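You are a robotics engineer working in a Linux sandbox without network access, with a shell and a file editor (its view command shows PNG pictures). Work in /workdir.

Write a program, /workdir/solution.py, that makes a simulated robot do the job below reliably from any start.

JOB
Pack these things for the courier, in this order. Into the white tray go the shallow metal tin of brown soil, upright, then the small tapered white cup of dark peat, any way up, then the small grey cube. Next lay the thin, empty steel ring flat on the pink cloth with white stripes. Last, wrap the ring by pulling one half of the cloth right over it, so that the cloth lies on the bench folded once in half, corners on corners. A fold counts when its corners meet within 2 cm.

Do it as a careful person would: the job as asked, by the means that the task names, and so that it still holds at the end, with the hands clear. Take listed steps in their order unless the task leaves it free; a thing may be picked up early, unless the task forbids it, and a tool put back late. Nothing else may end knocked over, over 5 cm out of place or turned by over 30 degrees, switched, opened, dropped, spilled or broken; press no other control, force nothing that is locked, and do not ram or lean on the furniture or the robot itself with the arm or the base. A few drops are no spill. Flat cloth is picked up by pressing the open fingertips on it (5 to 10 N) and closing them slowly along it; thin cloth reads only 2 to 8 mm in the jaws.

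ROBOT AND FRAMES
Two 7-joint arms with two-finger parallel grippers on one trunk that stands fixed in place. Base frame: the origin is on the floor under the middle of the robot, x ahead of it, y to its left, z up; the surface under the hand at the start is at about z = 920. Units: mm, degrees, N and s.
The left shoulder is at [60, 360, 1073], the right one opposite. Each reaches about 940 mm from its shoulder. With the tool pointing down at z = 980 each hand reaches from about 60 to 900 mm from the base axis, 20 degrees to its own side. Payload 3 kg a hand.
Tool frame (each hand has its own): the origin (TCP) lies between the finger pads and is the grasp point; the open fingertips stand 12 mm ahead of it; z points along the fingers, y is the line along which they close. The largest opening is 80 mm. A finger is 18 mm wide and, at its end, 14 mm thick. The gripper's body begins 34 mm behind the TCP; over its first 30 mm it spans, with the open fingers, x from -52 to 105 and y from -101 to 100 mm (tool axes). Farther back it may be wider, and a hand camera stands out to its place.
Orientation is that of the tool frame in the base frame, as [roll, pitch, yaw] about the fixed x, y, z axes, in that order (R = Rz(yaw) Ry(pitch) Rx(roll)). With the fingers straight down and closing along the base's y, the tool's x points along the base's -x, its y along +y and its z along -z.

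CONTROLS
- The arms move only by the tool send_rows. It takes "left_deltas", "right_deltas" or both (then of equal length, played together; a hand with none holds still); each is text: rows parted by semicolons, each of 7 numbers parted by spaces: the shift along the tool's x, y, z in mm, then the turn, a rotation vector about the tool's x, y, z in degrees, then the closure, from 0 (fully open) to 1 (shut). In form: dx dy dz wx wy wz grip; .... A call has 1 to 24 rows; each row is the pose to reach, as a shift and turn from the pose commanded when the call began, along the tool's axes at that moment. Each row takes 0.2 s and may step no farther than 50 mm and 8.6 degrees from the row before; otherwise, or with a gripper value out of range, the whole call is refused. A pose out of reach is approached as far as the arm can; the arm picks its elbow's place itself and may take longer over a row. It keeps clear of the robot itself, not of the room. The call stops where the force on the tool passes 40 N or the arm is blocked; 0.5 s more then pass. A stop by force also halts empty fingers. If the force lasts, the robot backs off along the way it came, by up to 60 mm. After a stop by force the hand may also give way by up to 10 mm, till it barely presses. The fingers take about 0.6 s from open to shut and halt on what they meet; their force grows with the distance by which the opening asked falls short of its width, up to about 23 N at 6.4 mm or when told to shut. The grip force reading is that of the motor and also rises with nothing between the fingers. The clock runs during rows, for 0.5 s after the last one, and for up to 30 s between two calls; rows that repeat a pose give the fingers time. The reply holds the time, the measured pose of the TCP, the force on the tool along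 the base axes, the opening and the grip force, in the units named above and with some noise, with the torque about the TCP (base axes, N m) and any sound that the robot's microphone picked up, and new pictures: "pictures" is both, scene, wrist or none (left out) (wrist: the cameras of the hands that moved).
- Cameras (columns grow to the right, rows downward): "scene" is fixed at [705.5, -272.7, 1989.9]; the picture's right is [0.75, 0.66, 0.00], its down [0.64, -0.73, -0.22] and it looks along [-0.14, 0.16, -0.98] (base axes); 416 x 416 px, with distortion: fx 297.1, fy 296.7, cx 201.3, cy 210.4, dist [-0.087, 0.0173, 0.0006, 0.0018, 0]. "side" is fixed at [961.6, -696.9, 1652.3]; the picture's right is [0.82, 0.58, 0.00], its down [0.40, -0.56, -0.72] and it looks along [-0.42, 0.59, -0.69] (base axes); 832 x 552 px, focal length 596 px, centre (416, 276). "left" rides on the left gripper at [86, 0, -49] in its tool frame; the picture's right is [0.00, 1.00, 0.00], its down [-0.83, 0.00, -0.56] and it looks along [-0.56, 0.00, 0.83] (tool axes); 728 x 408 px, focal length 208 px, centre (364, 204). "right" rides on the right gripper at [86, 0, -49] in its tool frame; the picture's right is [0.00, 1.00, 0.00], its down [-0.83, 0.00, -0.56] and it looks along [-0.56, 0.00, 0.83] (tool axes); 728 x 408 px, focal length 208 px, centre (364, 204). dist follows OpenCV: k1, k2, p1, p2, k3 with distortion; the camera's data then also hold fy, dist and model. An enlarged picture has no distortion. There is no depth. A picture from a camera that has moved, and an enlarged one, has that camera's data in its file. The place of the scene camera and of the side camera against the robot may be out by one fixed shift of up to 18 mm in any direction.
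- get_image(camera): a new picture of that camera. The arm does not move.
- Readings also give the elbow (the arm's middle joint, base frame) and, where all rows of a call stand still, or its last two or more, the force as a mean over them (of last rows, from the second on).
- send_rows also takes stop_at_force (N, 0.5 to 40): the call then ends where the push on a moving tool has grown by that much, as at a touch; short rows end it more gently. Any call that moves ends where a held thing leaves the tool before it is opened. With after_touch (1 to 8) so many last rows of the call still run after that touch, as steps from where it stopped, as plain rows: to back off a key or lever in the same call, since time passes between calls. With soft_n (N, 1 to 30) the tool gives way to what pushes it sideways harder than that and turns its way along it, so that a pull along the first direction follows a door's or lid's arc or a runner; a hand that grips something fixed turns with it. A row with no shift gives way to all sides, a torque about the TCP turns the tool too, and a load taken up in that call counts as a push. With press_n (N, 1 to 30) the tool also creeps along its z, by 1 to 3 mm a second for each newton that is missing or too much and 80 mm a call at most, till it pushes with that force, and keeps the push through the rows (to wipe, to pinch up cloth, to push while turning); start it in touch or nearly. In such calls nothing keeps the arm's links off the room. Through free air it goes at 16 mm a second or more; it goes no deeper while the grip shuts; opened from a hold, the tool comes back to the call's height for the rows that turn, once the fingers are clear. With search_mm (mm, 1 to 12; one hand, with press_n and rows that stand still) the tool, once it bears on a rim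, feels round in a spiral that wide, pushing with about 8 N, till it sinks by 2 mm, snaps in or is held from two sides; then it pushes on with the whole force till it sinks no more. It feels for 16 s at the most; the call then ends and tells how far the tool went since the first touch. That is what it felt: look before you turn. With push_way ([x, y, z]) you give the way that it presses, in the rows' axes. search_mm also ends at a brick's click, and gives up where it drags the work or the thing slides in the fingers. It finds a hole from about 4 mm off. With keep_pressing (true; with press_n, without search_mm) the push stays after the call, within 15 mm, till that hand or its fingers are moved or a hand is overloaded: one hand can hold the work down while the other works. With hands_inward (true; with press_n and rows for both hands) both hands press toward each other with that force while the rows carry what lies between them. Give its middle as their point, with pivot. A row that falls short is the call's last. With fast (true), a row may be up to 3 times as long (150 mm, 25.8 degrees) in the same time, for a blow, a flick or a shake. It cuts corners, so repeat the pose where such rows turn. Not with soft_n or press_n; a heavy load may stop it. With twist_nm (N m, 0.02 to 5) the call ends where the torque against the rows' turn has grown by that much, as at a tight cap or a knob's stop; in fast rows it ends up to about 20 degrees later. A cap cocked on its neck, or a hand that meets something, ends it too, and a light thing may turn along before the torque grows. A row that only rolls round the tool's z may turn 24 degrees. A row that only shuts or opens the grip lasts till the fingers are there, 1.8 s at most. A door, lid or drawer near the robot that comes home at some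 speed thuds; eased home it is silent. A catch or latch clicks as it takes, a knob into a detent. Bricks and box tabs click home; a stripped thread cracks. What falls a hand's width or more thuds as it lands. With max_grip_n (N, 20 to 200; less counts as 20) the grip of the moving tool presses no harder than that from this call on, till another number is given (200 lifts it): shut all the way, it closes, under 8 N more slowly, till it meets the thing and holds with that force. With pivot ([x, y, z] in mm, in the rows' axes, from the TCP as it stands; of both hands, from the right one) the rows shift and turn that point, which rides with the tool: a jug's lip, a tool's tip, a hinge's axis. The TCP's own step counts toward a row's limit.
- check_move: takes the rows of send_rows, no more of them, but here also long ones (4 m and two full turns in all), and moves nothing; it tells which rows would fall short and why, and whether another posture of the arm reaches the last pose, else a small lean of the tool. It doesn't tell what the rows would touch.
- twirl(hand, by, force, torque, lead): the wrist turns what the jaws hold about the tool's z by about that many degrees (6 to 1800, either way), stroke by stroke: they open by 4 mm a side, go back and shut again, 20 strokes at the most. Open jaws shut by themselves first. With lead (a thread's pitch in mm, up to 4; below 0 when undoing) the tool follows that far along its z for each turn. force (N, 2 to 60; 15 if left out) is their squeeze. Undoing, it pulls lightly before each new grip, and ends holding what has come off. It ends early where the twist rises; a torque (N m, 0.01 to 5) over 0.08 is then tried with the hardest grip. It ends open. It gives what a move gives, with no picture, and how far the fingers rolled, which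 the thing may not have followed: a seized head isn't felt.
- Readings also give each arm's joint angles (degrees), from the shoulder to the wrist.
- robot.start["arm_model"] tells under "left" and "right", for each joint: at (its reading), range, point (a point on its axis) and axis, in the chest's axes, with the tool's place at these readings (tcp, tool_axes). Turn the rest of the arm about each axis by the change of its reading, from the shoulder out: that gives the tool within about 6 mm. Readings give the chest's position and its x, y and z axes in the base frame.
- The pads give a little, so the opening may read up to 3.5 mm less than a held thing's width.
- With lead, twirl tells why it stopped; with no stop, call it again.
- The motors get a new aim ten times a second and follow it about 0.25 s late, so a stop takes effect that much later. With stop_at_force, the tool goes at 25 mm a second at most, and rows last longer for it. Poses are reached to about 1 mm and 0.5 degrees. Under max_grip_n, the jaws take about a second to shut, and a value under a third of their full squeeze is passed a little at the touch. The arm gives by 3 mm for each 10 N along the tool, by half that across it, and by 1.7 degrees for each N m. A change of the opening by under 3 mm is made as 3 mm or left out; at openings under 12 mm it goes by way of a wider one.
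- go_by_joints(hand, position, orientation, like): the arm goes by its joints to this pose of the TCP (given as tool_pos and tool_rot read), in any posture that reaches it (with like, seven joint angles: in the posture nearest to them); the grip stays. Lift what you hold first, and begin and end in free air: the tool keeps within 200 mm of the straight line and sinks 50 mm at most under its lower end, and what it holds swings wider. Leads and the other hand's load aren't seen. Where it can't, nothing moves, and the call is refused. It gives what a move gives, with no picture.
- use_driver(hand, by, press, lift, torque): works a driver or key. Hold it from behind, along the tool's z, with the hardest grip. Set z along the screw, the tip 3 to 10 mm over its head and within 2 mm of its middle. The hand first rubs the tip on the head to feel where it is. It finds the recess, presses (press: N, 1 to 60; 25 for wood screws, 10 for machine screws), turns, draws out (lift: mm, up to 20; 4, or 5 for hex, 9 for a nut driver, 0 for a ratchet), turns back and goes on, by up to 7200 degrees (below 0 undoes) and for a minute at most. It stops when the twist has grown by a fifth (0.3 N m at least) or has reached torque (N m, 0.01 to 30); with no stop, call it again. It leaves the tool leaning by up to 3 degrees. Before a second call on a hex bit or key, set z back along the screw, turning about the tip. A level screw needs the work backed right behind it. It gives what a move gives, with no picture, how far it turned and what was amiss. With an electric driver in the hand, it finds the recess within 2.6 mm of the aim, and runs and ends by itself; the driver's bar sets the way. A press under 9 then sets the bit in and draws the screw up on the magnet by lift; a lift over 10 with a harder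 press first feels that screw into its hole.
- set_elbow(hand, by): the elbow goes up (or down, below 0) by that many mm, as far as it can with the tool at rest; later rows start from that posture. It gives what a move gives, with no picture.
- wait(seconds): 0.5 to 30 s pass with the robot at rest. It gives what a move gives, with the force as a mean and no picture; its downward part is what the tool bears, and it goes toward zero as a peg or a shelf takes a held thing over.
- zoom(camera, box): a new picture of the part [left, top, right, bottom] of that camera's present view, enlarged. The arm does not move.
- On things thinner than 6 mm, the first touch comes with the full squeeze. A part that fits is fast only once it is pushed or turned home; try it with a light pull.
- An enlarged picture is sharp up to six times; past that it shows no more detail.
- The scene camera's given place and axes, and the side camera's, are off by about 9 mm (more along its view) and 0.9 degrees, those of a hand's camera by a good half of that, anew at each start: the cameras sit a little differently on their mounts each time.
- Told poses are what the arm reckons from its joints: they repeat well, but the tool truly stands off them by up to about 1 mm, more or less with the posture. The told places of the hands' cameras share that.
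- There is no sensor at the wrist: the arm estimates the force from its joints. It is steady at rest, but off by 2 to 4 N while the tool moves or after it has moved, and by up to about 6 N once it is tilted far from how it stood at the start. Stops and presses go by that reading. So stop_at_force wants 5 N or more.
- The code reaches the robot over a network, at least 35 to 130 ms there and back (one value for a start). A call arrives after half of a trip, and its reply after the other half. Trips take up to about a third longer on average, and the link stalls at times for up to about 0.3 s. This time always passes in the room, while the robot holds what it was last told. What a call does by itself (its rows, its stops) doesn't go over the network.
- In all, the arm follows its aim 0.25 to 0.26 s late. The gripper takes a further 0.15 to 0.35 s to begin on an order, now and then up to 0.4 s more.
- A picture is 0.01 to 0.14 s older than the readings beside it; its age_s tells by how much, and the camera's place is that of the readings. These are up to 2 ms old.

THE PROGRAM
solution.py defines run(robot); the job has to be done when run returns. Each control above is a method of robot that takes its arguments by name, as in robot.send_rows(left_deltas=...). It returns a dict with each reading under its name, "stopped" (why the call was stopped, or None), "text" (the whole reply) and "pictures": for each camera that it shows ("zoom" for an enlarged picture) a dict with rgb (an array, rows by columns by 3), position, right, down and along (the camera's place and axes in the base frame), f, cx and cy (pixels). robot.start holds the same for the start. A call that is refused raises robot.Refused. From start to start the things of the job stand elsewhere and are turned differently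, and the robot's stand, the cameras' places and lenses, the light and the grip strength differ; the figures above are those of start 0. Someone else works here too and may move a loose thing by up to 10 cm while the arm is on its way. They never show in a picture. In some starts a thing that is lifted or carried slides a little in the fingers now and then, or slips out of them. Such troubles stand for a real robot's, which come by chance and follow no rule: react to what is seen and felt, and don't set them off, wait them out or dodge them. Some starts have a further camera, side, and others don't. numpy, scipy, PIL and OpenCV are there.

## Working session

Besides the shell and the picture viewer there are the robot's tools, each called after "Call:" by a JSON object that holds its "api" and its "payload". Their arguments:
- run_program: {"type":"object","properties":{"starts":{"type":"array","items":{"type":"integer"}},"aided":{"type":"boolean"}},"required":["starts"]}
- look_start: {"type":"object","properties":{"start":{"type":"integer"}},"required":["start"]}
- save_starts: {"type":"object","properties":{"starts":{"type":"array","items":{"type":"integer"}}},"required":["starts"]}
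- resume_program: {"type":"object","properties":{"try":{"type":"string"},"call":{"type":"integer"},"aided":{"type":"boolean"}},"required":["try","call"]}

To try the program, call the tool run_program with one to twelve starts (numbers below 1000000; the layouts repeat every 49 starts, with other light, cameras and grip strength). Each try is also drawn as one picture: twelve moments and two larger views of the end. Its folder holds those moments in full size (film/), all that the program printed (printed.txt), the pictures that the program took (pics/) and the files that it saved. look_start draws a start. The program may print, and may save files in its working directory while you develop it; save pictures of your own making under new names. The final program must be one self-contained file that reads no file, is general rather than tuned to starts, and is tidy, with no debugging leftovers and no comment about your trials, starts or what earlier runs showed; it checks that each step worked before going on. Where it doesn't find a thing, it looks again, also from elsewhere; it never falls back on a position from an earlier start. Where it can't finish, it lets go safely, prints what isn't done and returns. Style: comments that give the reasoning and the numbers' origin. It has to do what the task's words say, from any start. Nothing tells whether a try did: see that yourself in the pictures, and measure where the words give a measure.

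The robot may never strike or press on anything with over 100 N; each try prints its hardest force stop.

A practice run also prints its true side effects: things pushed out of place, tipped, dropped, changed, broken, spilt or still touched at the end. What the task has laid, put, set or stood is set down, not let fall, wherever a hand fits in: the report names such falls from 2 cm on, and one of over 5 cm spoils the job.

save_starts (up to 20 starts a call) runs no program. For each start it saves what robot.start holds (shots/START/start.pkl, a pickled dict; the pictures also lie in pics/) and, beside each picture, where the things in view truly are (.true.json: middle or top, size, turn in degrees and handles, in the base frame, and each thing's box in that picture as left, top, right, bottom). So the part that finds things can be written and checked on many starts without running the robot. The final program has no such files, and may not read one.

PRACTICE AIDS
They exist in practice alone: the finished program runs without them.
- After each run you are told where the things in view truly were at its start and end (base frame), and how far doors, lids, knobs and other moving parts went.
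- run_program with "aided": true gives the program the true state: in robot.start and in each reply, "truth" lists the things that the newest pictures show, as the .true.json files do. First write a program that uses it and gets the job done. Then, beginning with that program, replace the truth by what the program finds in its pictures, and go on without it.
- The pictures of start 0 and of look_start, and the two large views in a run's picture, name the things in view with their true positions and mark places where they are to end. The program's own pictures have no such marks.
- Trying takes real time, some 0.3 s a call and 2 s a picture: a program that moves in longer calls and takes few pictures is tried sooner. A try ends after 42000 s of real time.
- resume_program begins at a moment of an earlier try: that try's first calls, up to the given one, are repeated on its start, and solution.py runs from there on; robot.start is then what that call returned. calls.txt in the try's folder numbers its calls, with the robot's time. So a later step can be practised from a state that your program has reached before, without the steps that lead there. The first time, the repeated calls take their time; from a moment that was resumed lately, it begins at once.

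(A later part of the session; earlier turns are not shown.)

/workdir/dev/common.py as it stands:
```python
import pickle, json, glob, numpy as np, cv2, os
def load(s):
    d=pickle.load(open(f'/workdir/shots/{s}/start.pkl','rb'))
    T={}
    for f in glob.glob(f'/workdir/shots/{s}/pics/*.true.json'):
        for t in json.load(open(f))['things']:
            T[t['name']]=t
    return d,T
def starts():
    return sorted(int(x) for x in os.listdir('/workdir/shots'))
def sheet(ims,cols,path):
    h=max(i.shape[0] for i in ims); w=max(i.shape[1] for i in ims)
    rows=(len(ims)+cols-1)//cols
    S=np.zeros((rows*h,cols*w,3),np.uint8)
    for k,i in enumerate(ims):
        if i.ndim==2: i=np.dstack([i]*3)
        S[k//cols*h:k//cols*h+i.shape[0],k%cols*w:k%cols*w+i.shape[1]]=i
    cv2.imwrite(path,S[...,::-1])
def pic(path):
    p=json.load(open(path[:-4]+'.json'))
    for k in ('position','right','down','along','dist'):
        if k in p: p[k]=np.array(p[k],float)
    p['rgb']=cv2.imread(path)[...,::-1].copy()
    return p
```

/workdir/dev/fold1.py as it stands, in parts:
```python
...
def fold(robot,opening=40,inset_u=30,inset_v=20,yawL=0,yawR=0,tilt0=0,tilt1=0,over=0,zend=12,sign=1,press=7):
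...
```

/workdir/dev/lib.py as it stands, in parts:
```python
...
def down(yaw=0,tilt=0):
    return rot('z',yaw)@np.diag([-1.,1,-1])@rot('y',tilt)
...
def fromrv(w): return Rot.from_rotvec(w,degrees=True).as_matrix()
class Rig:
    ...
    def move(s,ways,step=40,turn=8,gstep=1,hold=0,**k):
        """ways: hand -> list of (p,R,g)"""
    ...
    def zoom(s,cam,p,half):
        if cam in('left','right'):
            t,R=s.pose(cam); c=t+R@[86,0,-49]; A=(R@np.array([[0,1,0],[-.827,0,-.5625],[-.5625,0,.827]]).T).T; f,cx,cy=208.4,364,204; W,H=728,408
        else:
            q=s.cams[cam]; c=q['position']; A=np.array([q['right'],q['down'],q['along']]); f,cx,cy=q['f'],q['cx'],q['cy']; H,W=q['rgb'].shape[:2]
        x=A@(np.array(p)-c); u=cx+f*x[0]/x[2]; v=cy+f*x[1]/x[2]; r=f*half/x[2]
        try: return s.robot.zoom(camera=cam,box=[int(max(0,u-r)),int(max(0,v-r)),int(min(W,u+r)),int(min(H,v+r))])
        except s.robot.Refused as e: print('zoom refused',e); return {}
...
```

View /workdir/view/a.png

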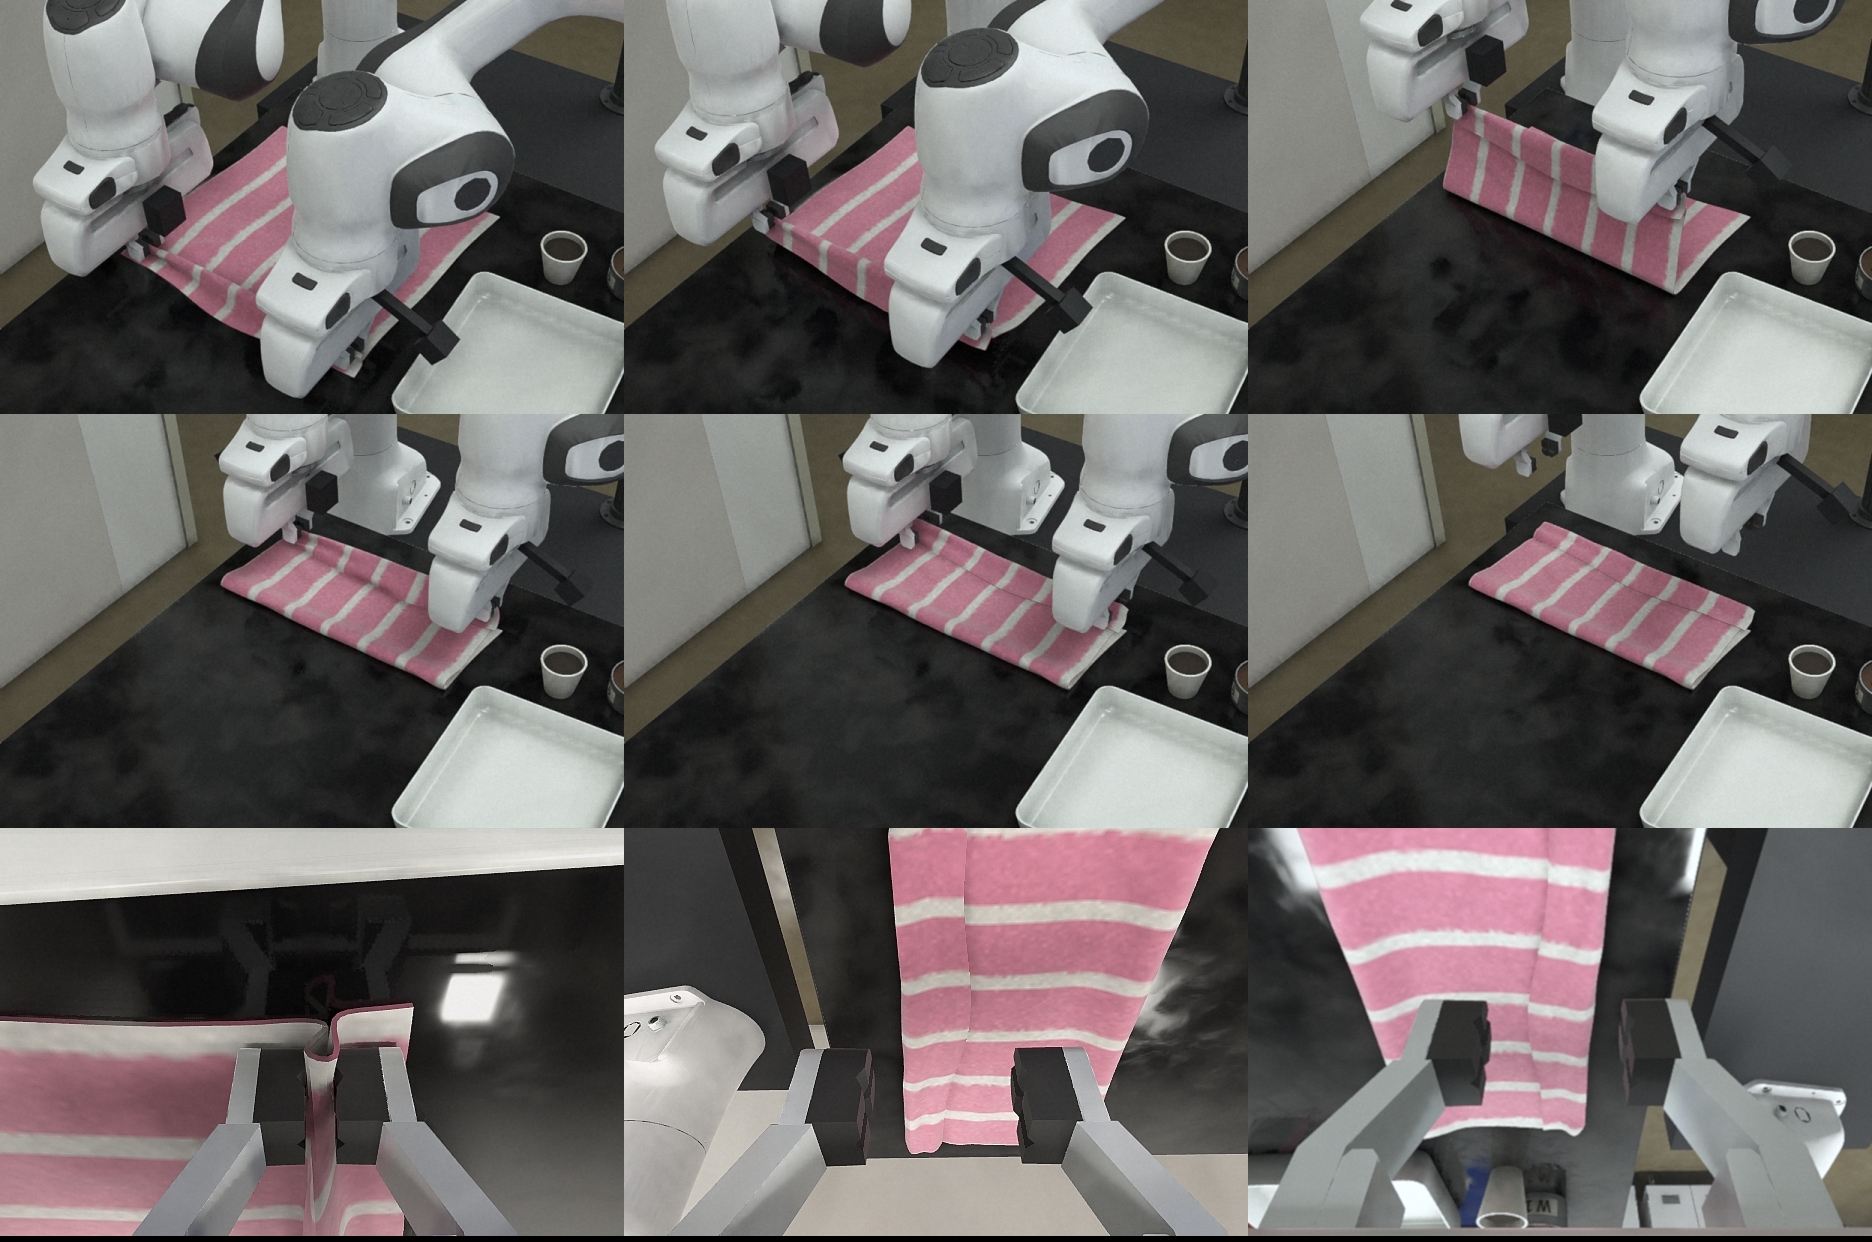

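```bash
cd /workdir
cat > solution.py <<'E'
import sys; sys.path.insert(0,'/workdir/dev')
from fold1 import *
import contextlib
def run(robot):
    x=round(robot.start['left_tool_pos'][0])
    V={466:dict(opening=36,inset_u=18,inset_v=20,yawL=-90,yawR=90,over=-25,tilt1=20),
       515:dict(opening=30,inset_u=8,inset_v=20,yawL=-90,yawR=90,over=-20,tilt1=20),
       484:dict(opening=36,inset_u=8,inset_v=36,over=-5,tilt1=20,tilt0=-15),
       578:dict(opening=24,inset_u=18,inset_v=20,yawL=-90,yawR=90,over=-20,tilt1=0)}
    t=time.time()
    with open('log.txt','w') as f, contextlib.redirect_stdout(f):
        fold(robot,**V[min(V,key=lambda k:abs(k-x))])
    print(time.ctime(t),time.ctime())
E
python3 -c "
import sys; sys.path.insert(0,'dev')
from lib import *
u=np.array([-1.,0,0]); print(fromrv(np.cross([0,0,1],u)*20)@down()[:,2])"
```

```text
[ 0.34202014  0.         -0.93969262]
```

Call:
{"api": "run_program", "payload": {"starts": [1,6,7,13], "aided": true}}

```text
start 1: the program ran to its end; ended at 26 s after 28 calls; force stops 0; side effects: none; picture: runs/005_start1/film.png
truly, at the start (base frame, mm): wet soil tin middle [386.0, 203.0, 934.0], turned 9.0 degrees; sample tray middle [569.0, 159.0, 935.0], turned 4.0 degrees; peat crucible middle [416.0, 130.0, 940.0], turned 168.0 degrees; test mortar cube middle [422.0, 290.0, 945.0], turned -90.0 degrees; specimen ring middle [817.0, 20.0, 930.0], turned -51.0 degrees; dish cloth middle [511.0, -121.0, 921.0], its own corners [[355.0, 37.0, 921.0], [353.0, -265.0, 921.0], [657.0, -274.0, 921.0], [659.0, 29.0, 921.0]], 100% lying open; island right side top [600.0, -50.0, 920.0], turned -90.0 degrees; rubber stamp middle [930.0, -120.0, 959.0], turned 0.0 degrees; rubber bung middle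 [725.0, 240.0, 934.0], turned -90.0 degrees
truly, at the end (base frame, mm): wet soil tin middle [386.0, 203.0, 934.0], turned 9.0 degrees; sample tray middle [569.0, 159.0, 935.0], turned 4.0 degrees; peat crucible middle [416.0, 130.0, 940.0], turned 168.0 degrees; test mortar cube middle [422.0, 290.0, 945.0], turned -90.0 degrees; specimen ring middle [817.0, 20.0, 930.0], turned -51.0 degrees; dish cloth middle [432.0, -119.0, 922.0], its own corners [[375.0, 38.0, 921.0], [372.0, -265.0, 921.0], [346.0, -265.0, 928.0], [352.0, 35.0, 928.0]], 57% lying open; island right side top [600.0, -50.0, 920.0], turned -90.0 degrees; rubber bung middle [725.0, 240.0, 934.0], turned -90.0 degrees
Mon Dec 28 17:26:14 2026 Mon Dec 28 17:34:44 2026

start 6: the program ran to its end; ended at 25 s after 28 calls; force stops 0; side effects: none; picture: runs/005_start6/film.png
truly, at the start (base frame, mm): wet soil tin middle [341.0, 278.0, 934.0], turned 123.0 degrees; sample tray middle [575.0, 180.0, 935.0], turned -90.0 degrees; peat crucible middle [321.0, 138.0, 940.0], turned 116.0 degrees; test mortar cube middle [431.0, 116.0, 945.0], turned -66.0 degrees; specimen ring middle [814.0, -5.0, 930.0], turned 180.0 degrees; dish cloth middle [511.0, -121.0, 921.0], its own corners [[355.0, 38.0, 921.0], [353.0, -265.0, 921.0], [657.0, -273.0, 921.0], [659.0, 29.0, 921.0]], 100% lying open; island right side top [600.0, -50.0, 920.0], turned -90.0 degrees; rubber bung middle [735.0, 240.0, 934.0], turned -90.0 degrees; rubber stamp middle [930.0, -120.0, 959.0], turned 0.0 degrees
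truly, at the end (base frame, mm): wet soil tin middle [341.0, 278.0, 934.0], turned 123.0 degrees; sample tray middle [575.0, 180.0, 935.0], turned -90.0 degrees; peat crucible middle [321.0, 138.0, 940.0], turned 116.0 degrees; test mortar cube middle [431.0, 116.0, 945.0], turned -66.0 degrees; specimen ring middle [814.0, -5.0, 930.0], turned 180.0 degrees; dish cloth middle [430.0, -118.0, 923.0], its own corners [[366.0, 37.0, 921.0], [371.0, -266.0, 921.0], [352.0, -264.0, 932.0], [359.0, 30.0, 931.0]], 55% lying open; island right side top [600.0, -50.0, 920.0], turned -90.0 degrees; rubber bung middle [735.0, 240.0, 934.0], turned -90.0 degrees
Mon Dec 28 17:26:13 2026 Mon Dec 28 17:34:01 2026

start 7: the program ran to its end; ended at 24 s after 28 calls; force stops 0; side effects: none; picture: runs/005_start7/film.png
truly, at the start (base frame, mm): wet soil tin middle [370.0, 146.0, 934.0], turned 5.0 degrees; sample tray middle [565.0, 207.0, 935.0], turned -84.0 degrees; peat crucible middle [322.0, 54.0, 940.0], turned 109.0 degrees; test mortar cube middle [415.0, 290.0, 945.0], turned -90.0 degrees; specimen ring middle [821.0, -251.0, 930.0], turned -172.0 degrees; dish cloth middle [511.0, -121.0, 921.0], its own corners [[355.0, 37.0, 921.0], [353.0, -265.0, 921.0], [657.0, -274.0, 921.0], [659.0, 29.0, 921.0]], 100% lying open; island right side top [600.0, -50.0, 920.0], turned -90.0 degrees; rubber bung middle [718.0, 240.0, 934.0], turned -90.0 degrees; rubber stamp middle [930.0, -120.0, 959.0], turned 0.0 degrees
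truly, at the end (base frame, mm): wet soil tin middle [370.0, 146.0, 934.0], turned 5.0 degrees; sample tray middle [565.0, 207.0, 935.0], turned -84.0 degrees; peat crucible middle [322.0, 54.0, 940.0], turned 109.0 degrees; test mortar cube middle [415.0, 290.0, 945.0], turned -90.0 degrees; specimen ring middle [821.0, -251.0, 930.0], turned -172.0 degrees; dish cloth middle [439.0, -94.0, 924.0], its own corners [[327.0, 37.0, 921.0], [376.0, -262.0, 921.0], [577.0, -132.0, 921.0], [387.0, 11.0, 932.0]], 54% lying open; island right side top [600.0, -50.0, 920.0], turned -90.0 degrees; rubber bung middle [718.0, 240.0, 934.0], turned -90.0 degrees
Mon Dec 28 17:26:13 2026 Mon Dec 28 17:33:42 2026

start 13: the program ran to its end; ended at 20 s after 28 calls; force stops 0; side effects: none; picture: runs/005_start13/film.png
truly, at the start (base frame, mm): wet soil tin middle [325.0, 236.0, 934.0], turned 63.0 degrees; sample tray middle [546.0, 180.0, 935.0], turned -90.0 degrees; peat crucible middle [307.0, 128.0, 940.0], turned 90.0 degrees; test mortar cube middle [391.0, 126.0, 945.0], turned -41.0 degrees; specimen ring middle [810.0, -116.0, 930.0], turned -84.0 degrees; dish cloth middle [511.0, -121.0, 921.0], its own corners [[355.0, 37.0, 921.0], [353.0, -265.0, 921.0], [657.0, -274.0, 921.0], [659.0, 29.0, 921.0]], 100% lying open; island right side top [600.0, -50.0, 920.0], turned -90.0 degrees; rubber bung middle [706.0, 240.0, 934.0], turned -90.0 degrees; red clay sample bag middle [870.0, 180.0, 929.0]
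truly, at the end (base frame, mm): wet soil tin middle [325.0, 236.0, 934.0], turned 63.0 degrees; sample tray middle [546.0, 180.0, 935.0], turned -90.0 degrees; peat crucible middle [307.0, 128.0, 940.0], turned 90.0 degrees; test mortar cube middle [391.0, 126.0, 945.0], turned -41.0 degrees; specimen ring middle [810.0, -116.0, 930.0], turned -84.0 degrees; dish cloth middle [422.0, -119.0, 922.0], its own corners [[365.0, 37.0, 921.0], [365.0, -266.0, 921.0], [332.0, -264.0, 927.0], [341.0, 36.0, 925.0]], 58% lying open; island right side top [600.0, -50.0, 920.0], turned -90.0 degrees; rubber bung middle [706.0, 240.0, 934.0], turned -90.0 degrees
Mon Dec 28 17:26:14 2026 Mon Dec 28 17:33:07 2026
```

```bash
cd /workdir; for d in runs/005*; do echo $d; sed "s/'name': 'dish cloth', 'centre.*'top_z'//; s/\.0//g" $d/log.txt | sed -n '1p;5,8p;12p;16,17p'; done; python3 - <<'E'
import sys,glob; sys.path.insert(0,'/workdir/dev')
from common import *
ims=[]
for d in sorted(glob.glob('/workdir/runs/005*')):
    fs=sorted(glob.glob(d+'/pics/*zoom.png'))
    side=[cv2.imread(f)[...,::-1] for f in fs if cv2.imread(f).shape[1]==832]
    hand=[cv2.imread(f)[...,::-1][:,52:-52] for f in fs if cv2.imread(f).shape[1]==728]
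    ims+=[cv2.resize(i,(468,310),interpolation=cv2.INTER_AREA) for i in [hand[2],hand[6],hand[-2],side[-1]]]
sheet(ims,4,'/workdir/view/a.png')
E
```

```text
runs/005_start1
VARIANT 36 18 20 -90 90 0 20 -25 12 1
t=14.7 None [] ('left', [641.6, 9.1, 933.7], [0.8, -1.2, 7.2], 2.4, 14.1) ('right', [639.5, -253.1, 934], [-0.9, 1.8, 6.9], 2.6, 12.2)
pinched {: 935, 'own_corners': [[375, 38, 921], [372, -265, 921], [640, -270, 927], [649, 27, 921]], 'lies_open': 0.93}
t=16.3 None [] ('left', [632.3, 10.7, 966.4], [-0.5, 0, -1.8], 2.4, 14.4) ('right', [631.4, -253.4, 965.9], [-1.1, -0.1, -2.2], 2.6, 12.1)
lifted {: 963, 'own_corners': [[375, 38, 921], [372, -265, 921], [631, -270, 959], [638, 27, 947]], 'lies_open': 0.9}
down {: 942, 'own_corners': [[375, 38, 921], [372, -265, 921], [381, -263, 938], [392, 32, 928]], 'lies_open': 0.46}
end {: 934, 'own_corners': [[375, 38, 921], [372, -265, 921], [346, -265, 928], [352, 35, 928]], 'lies_open': 0.57}
RESULT [-23.  -3.   7.] [-26.   0.   7.]
runs/005_start13
VARIANT 24 18 20 -90 90 0 0 -20 12 1
t=10.4 None [] ('left', [640.8, 9.1, 933.2], [0.4, -0.8, 7], 2.1, 34.9) ('right', [639.8, -252.9, 933.9], [-0.2, 0.2, 6.7], 2.1, 35.5)
pinched {: 932, 'own_corners': [[367, 37, 921], [364, -266, 921], [649, -273, 921], [651, 28, 921]], 'lies_open': 0.97}
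t=11.8 None [] ('left', [633, 10.3, 965.3], [1.4, -0.6, -2.1], 2.1, 35) ('right', [630.9, -253.2, 967.3], [0.8, 1.3, -0.3], 2.1, 35.1)
lifted {: 962, 'own_corners': [[367, 37, 921], [364, -266, 921], [638, -273, 946], [640, 28, 945]], 'lies_open': 0.93}
down {: 941, 'own_corners': [[365, 37, 921], [365, -266, 921], [379, -265, 924], [381, 34, 925]], 'lies_open': 0.46}
end {: 936, 'own_corners': [[365, 37, 921], [365, -266, 921], [332, -264, 927], [341, 36, 925]], 'lies_open': 0.58}
RESULT [-24.  -1.   4.] [-33.   2.   6.]
runs/005_start6
VARIANT 30 8 20 -90 90 0 20 -20 12 1
t=9.7 None [] ('left', [650.6, 8.5, 933.8], [1.2, -0.5, 7], 2.6, 29.4) ('right', [649, -252.2, 933.9], [1.4, 0.7, 6.2], 2.2, 30.2)
pinched {: 931, 'own_corners': [[369, 37, 921], [368, -265, 921], [656, -268, 921], [651, 21, 928]], 'lies_open': 0.98}
t=11.1 None [] ('left', [643, 10.1, 966.9], [-0.1, 0.1, -0.2], 2.6, 29.1) ('right', [640.6, -253.3, 967.3], [0.1, 1.4, -0.3], 2.2, 29.7)
lifted {: 963, 'own_corners': [[369, 37, 921], [368, -265, 921], [647, -270, 955], [644, 23, 961]], 'lies_open': 0.94}
down {: 942, 'own_corners': [[366, 37, 921], [371, -266, 921], [385, -263, 935], [378, 29, 940]], 'lies_open': 0.47}
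end {: 934, 'own_corners': [[366, 37, 921], [371, -266, 921], [352, -264, 932], [359, 30, 931]], 'lies_open': 0.55}
RESULT [-7. -7. 10.] [-19.   2.  11.]
runs/005_start7
VARIANT 36 8 36 0 0 -15 20 -5 12 1
t=13.3 None [] ('left', [648.9, -7.1, 935.9], [-0.6, 0.2, 7.8], 7.8, 14.6) ('right', [648, -237.8, 936], [-0.9, 0.7, 7.4], 0.3, 0.7)
pinched {: 935, 'own_corners': [[359, 44, 921], [358, -259, 921], [656, -256, 920], [658, 14, 921]], 'lies_open': 0.99}
t=14.8 None [] ('left', [642.5, -5.4, 966.3], [-1.8, -1.3, -2.7], 7.8, 14.2) ('right', [640.5, -237.4, 966.2], [1, 0.7, 0.3], 0, 0)
lifted {: 961, 'own_corners': [[357, 44, 921], [359, -260, 921], [662, -257, 921], [651, 2, 933]], 'lies_open': 0.98}
down {: 946, 'own_corners': [[327, 37, 921], [376, -262, 921], [577, -132, 921], [387, 5, 926]], 'lies_open': 0.54}
end {: 952, 'own_corners': [[327, 37, 921], [376, -262, 921], [577, -132, 921], [387, 11, 932]], 'lies_open': 0.54}
RESULT [ 60. -26.  11.] [201. 130.   0.]
```

View /workdir/view/a.png

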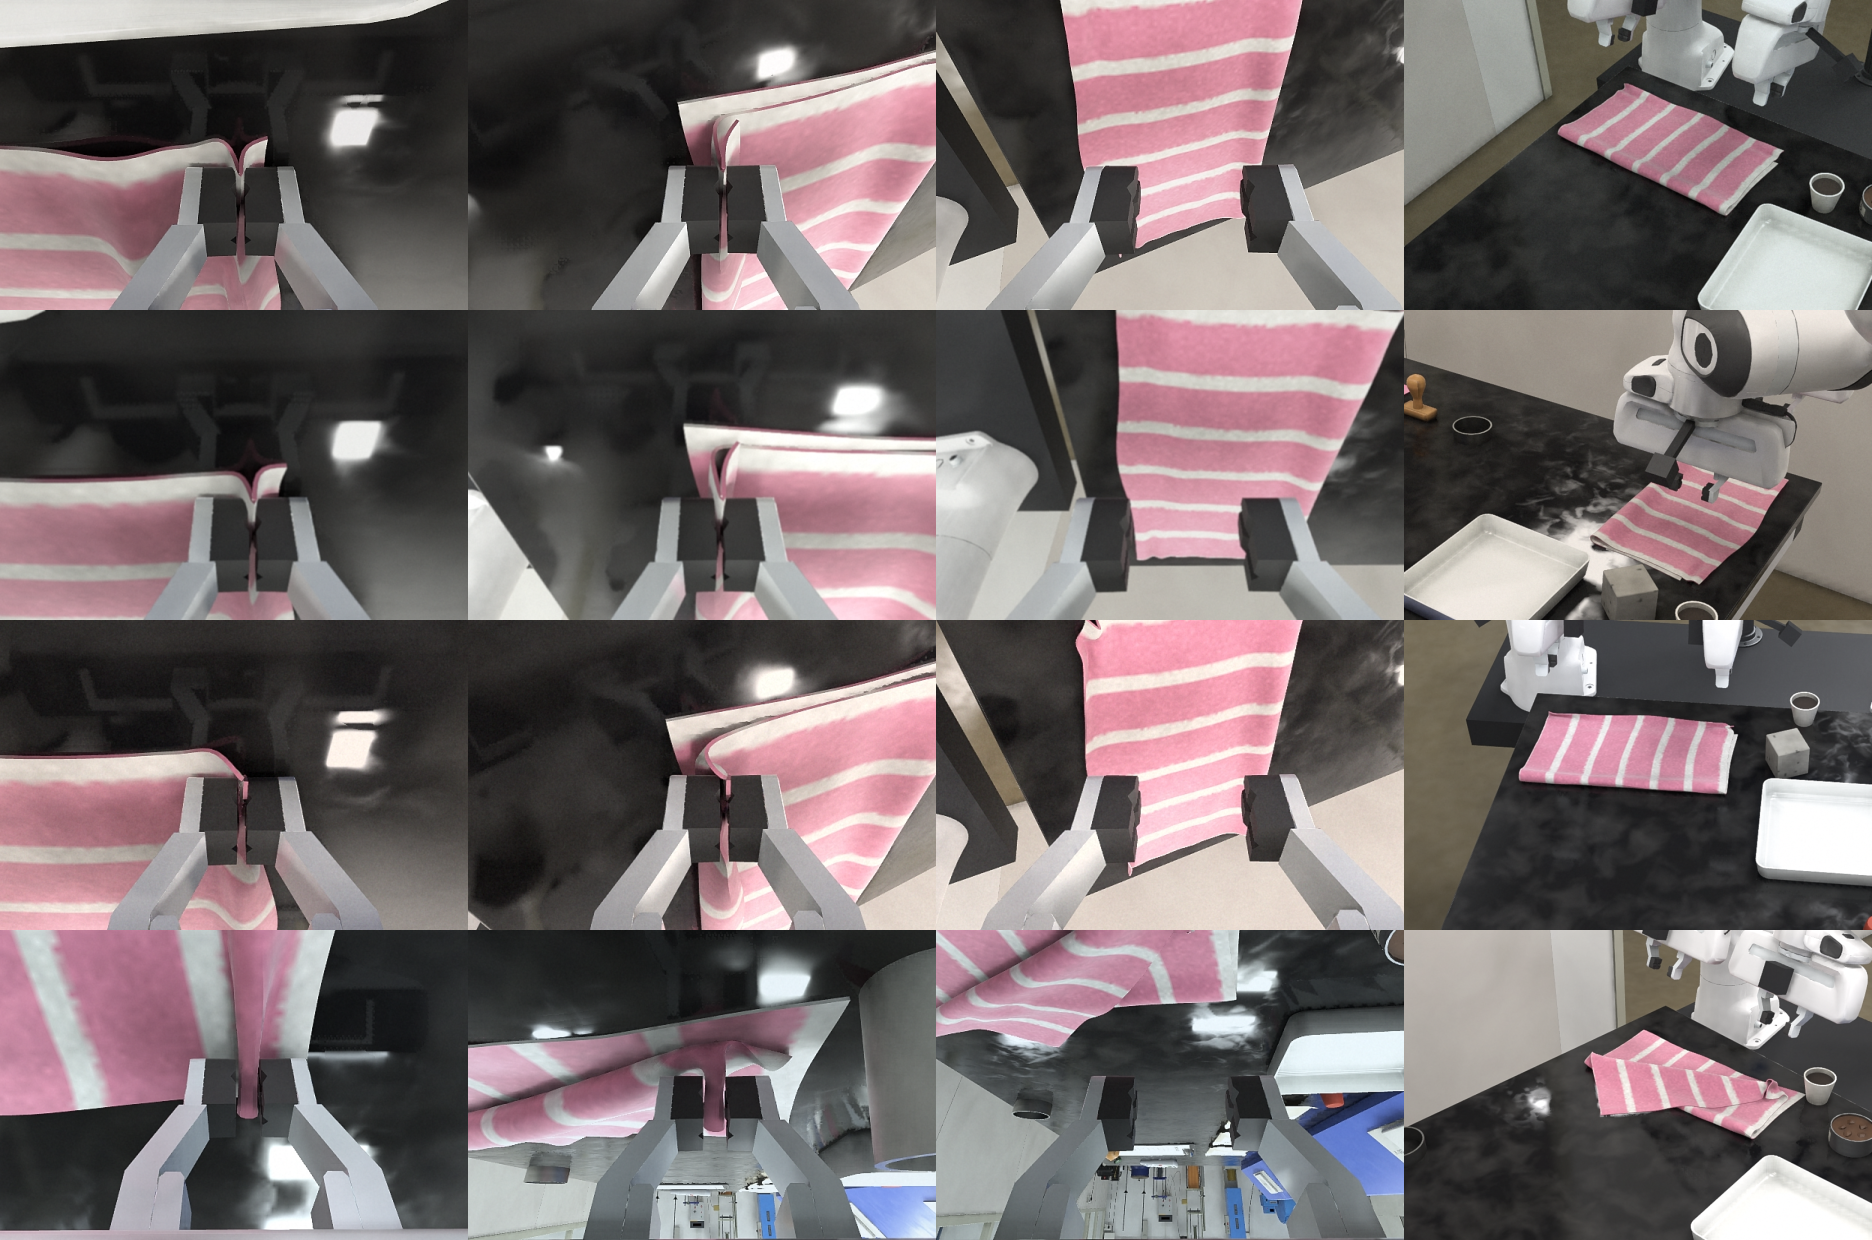

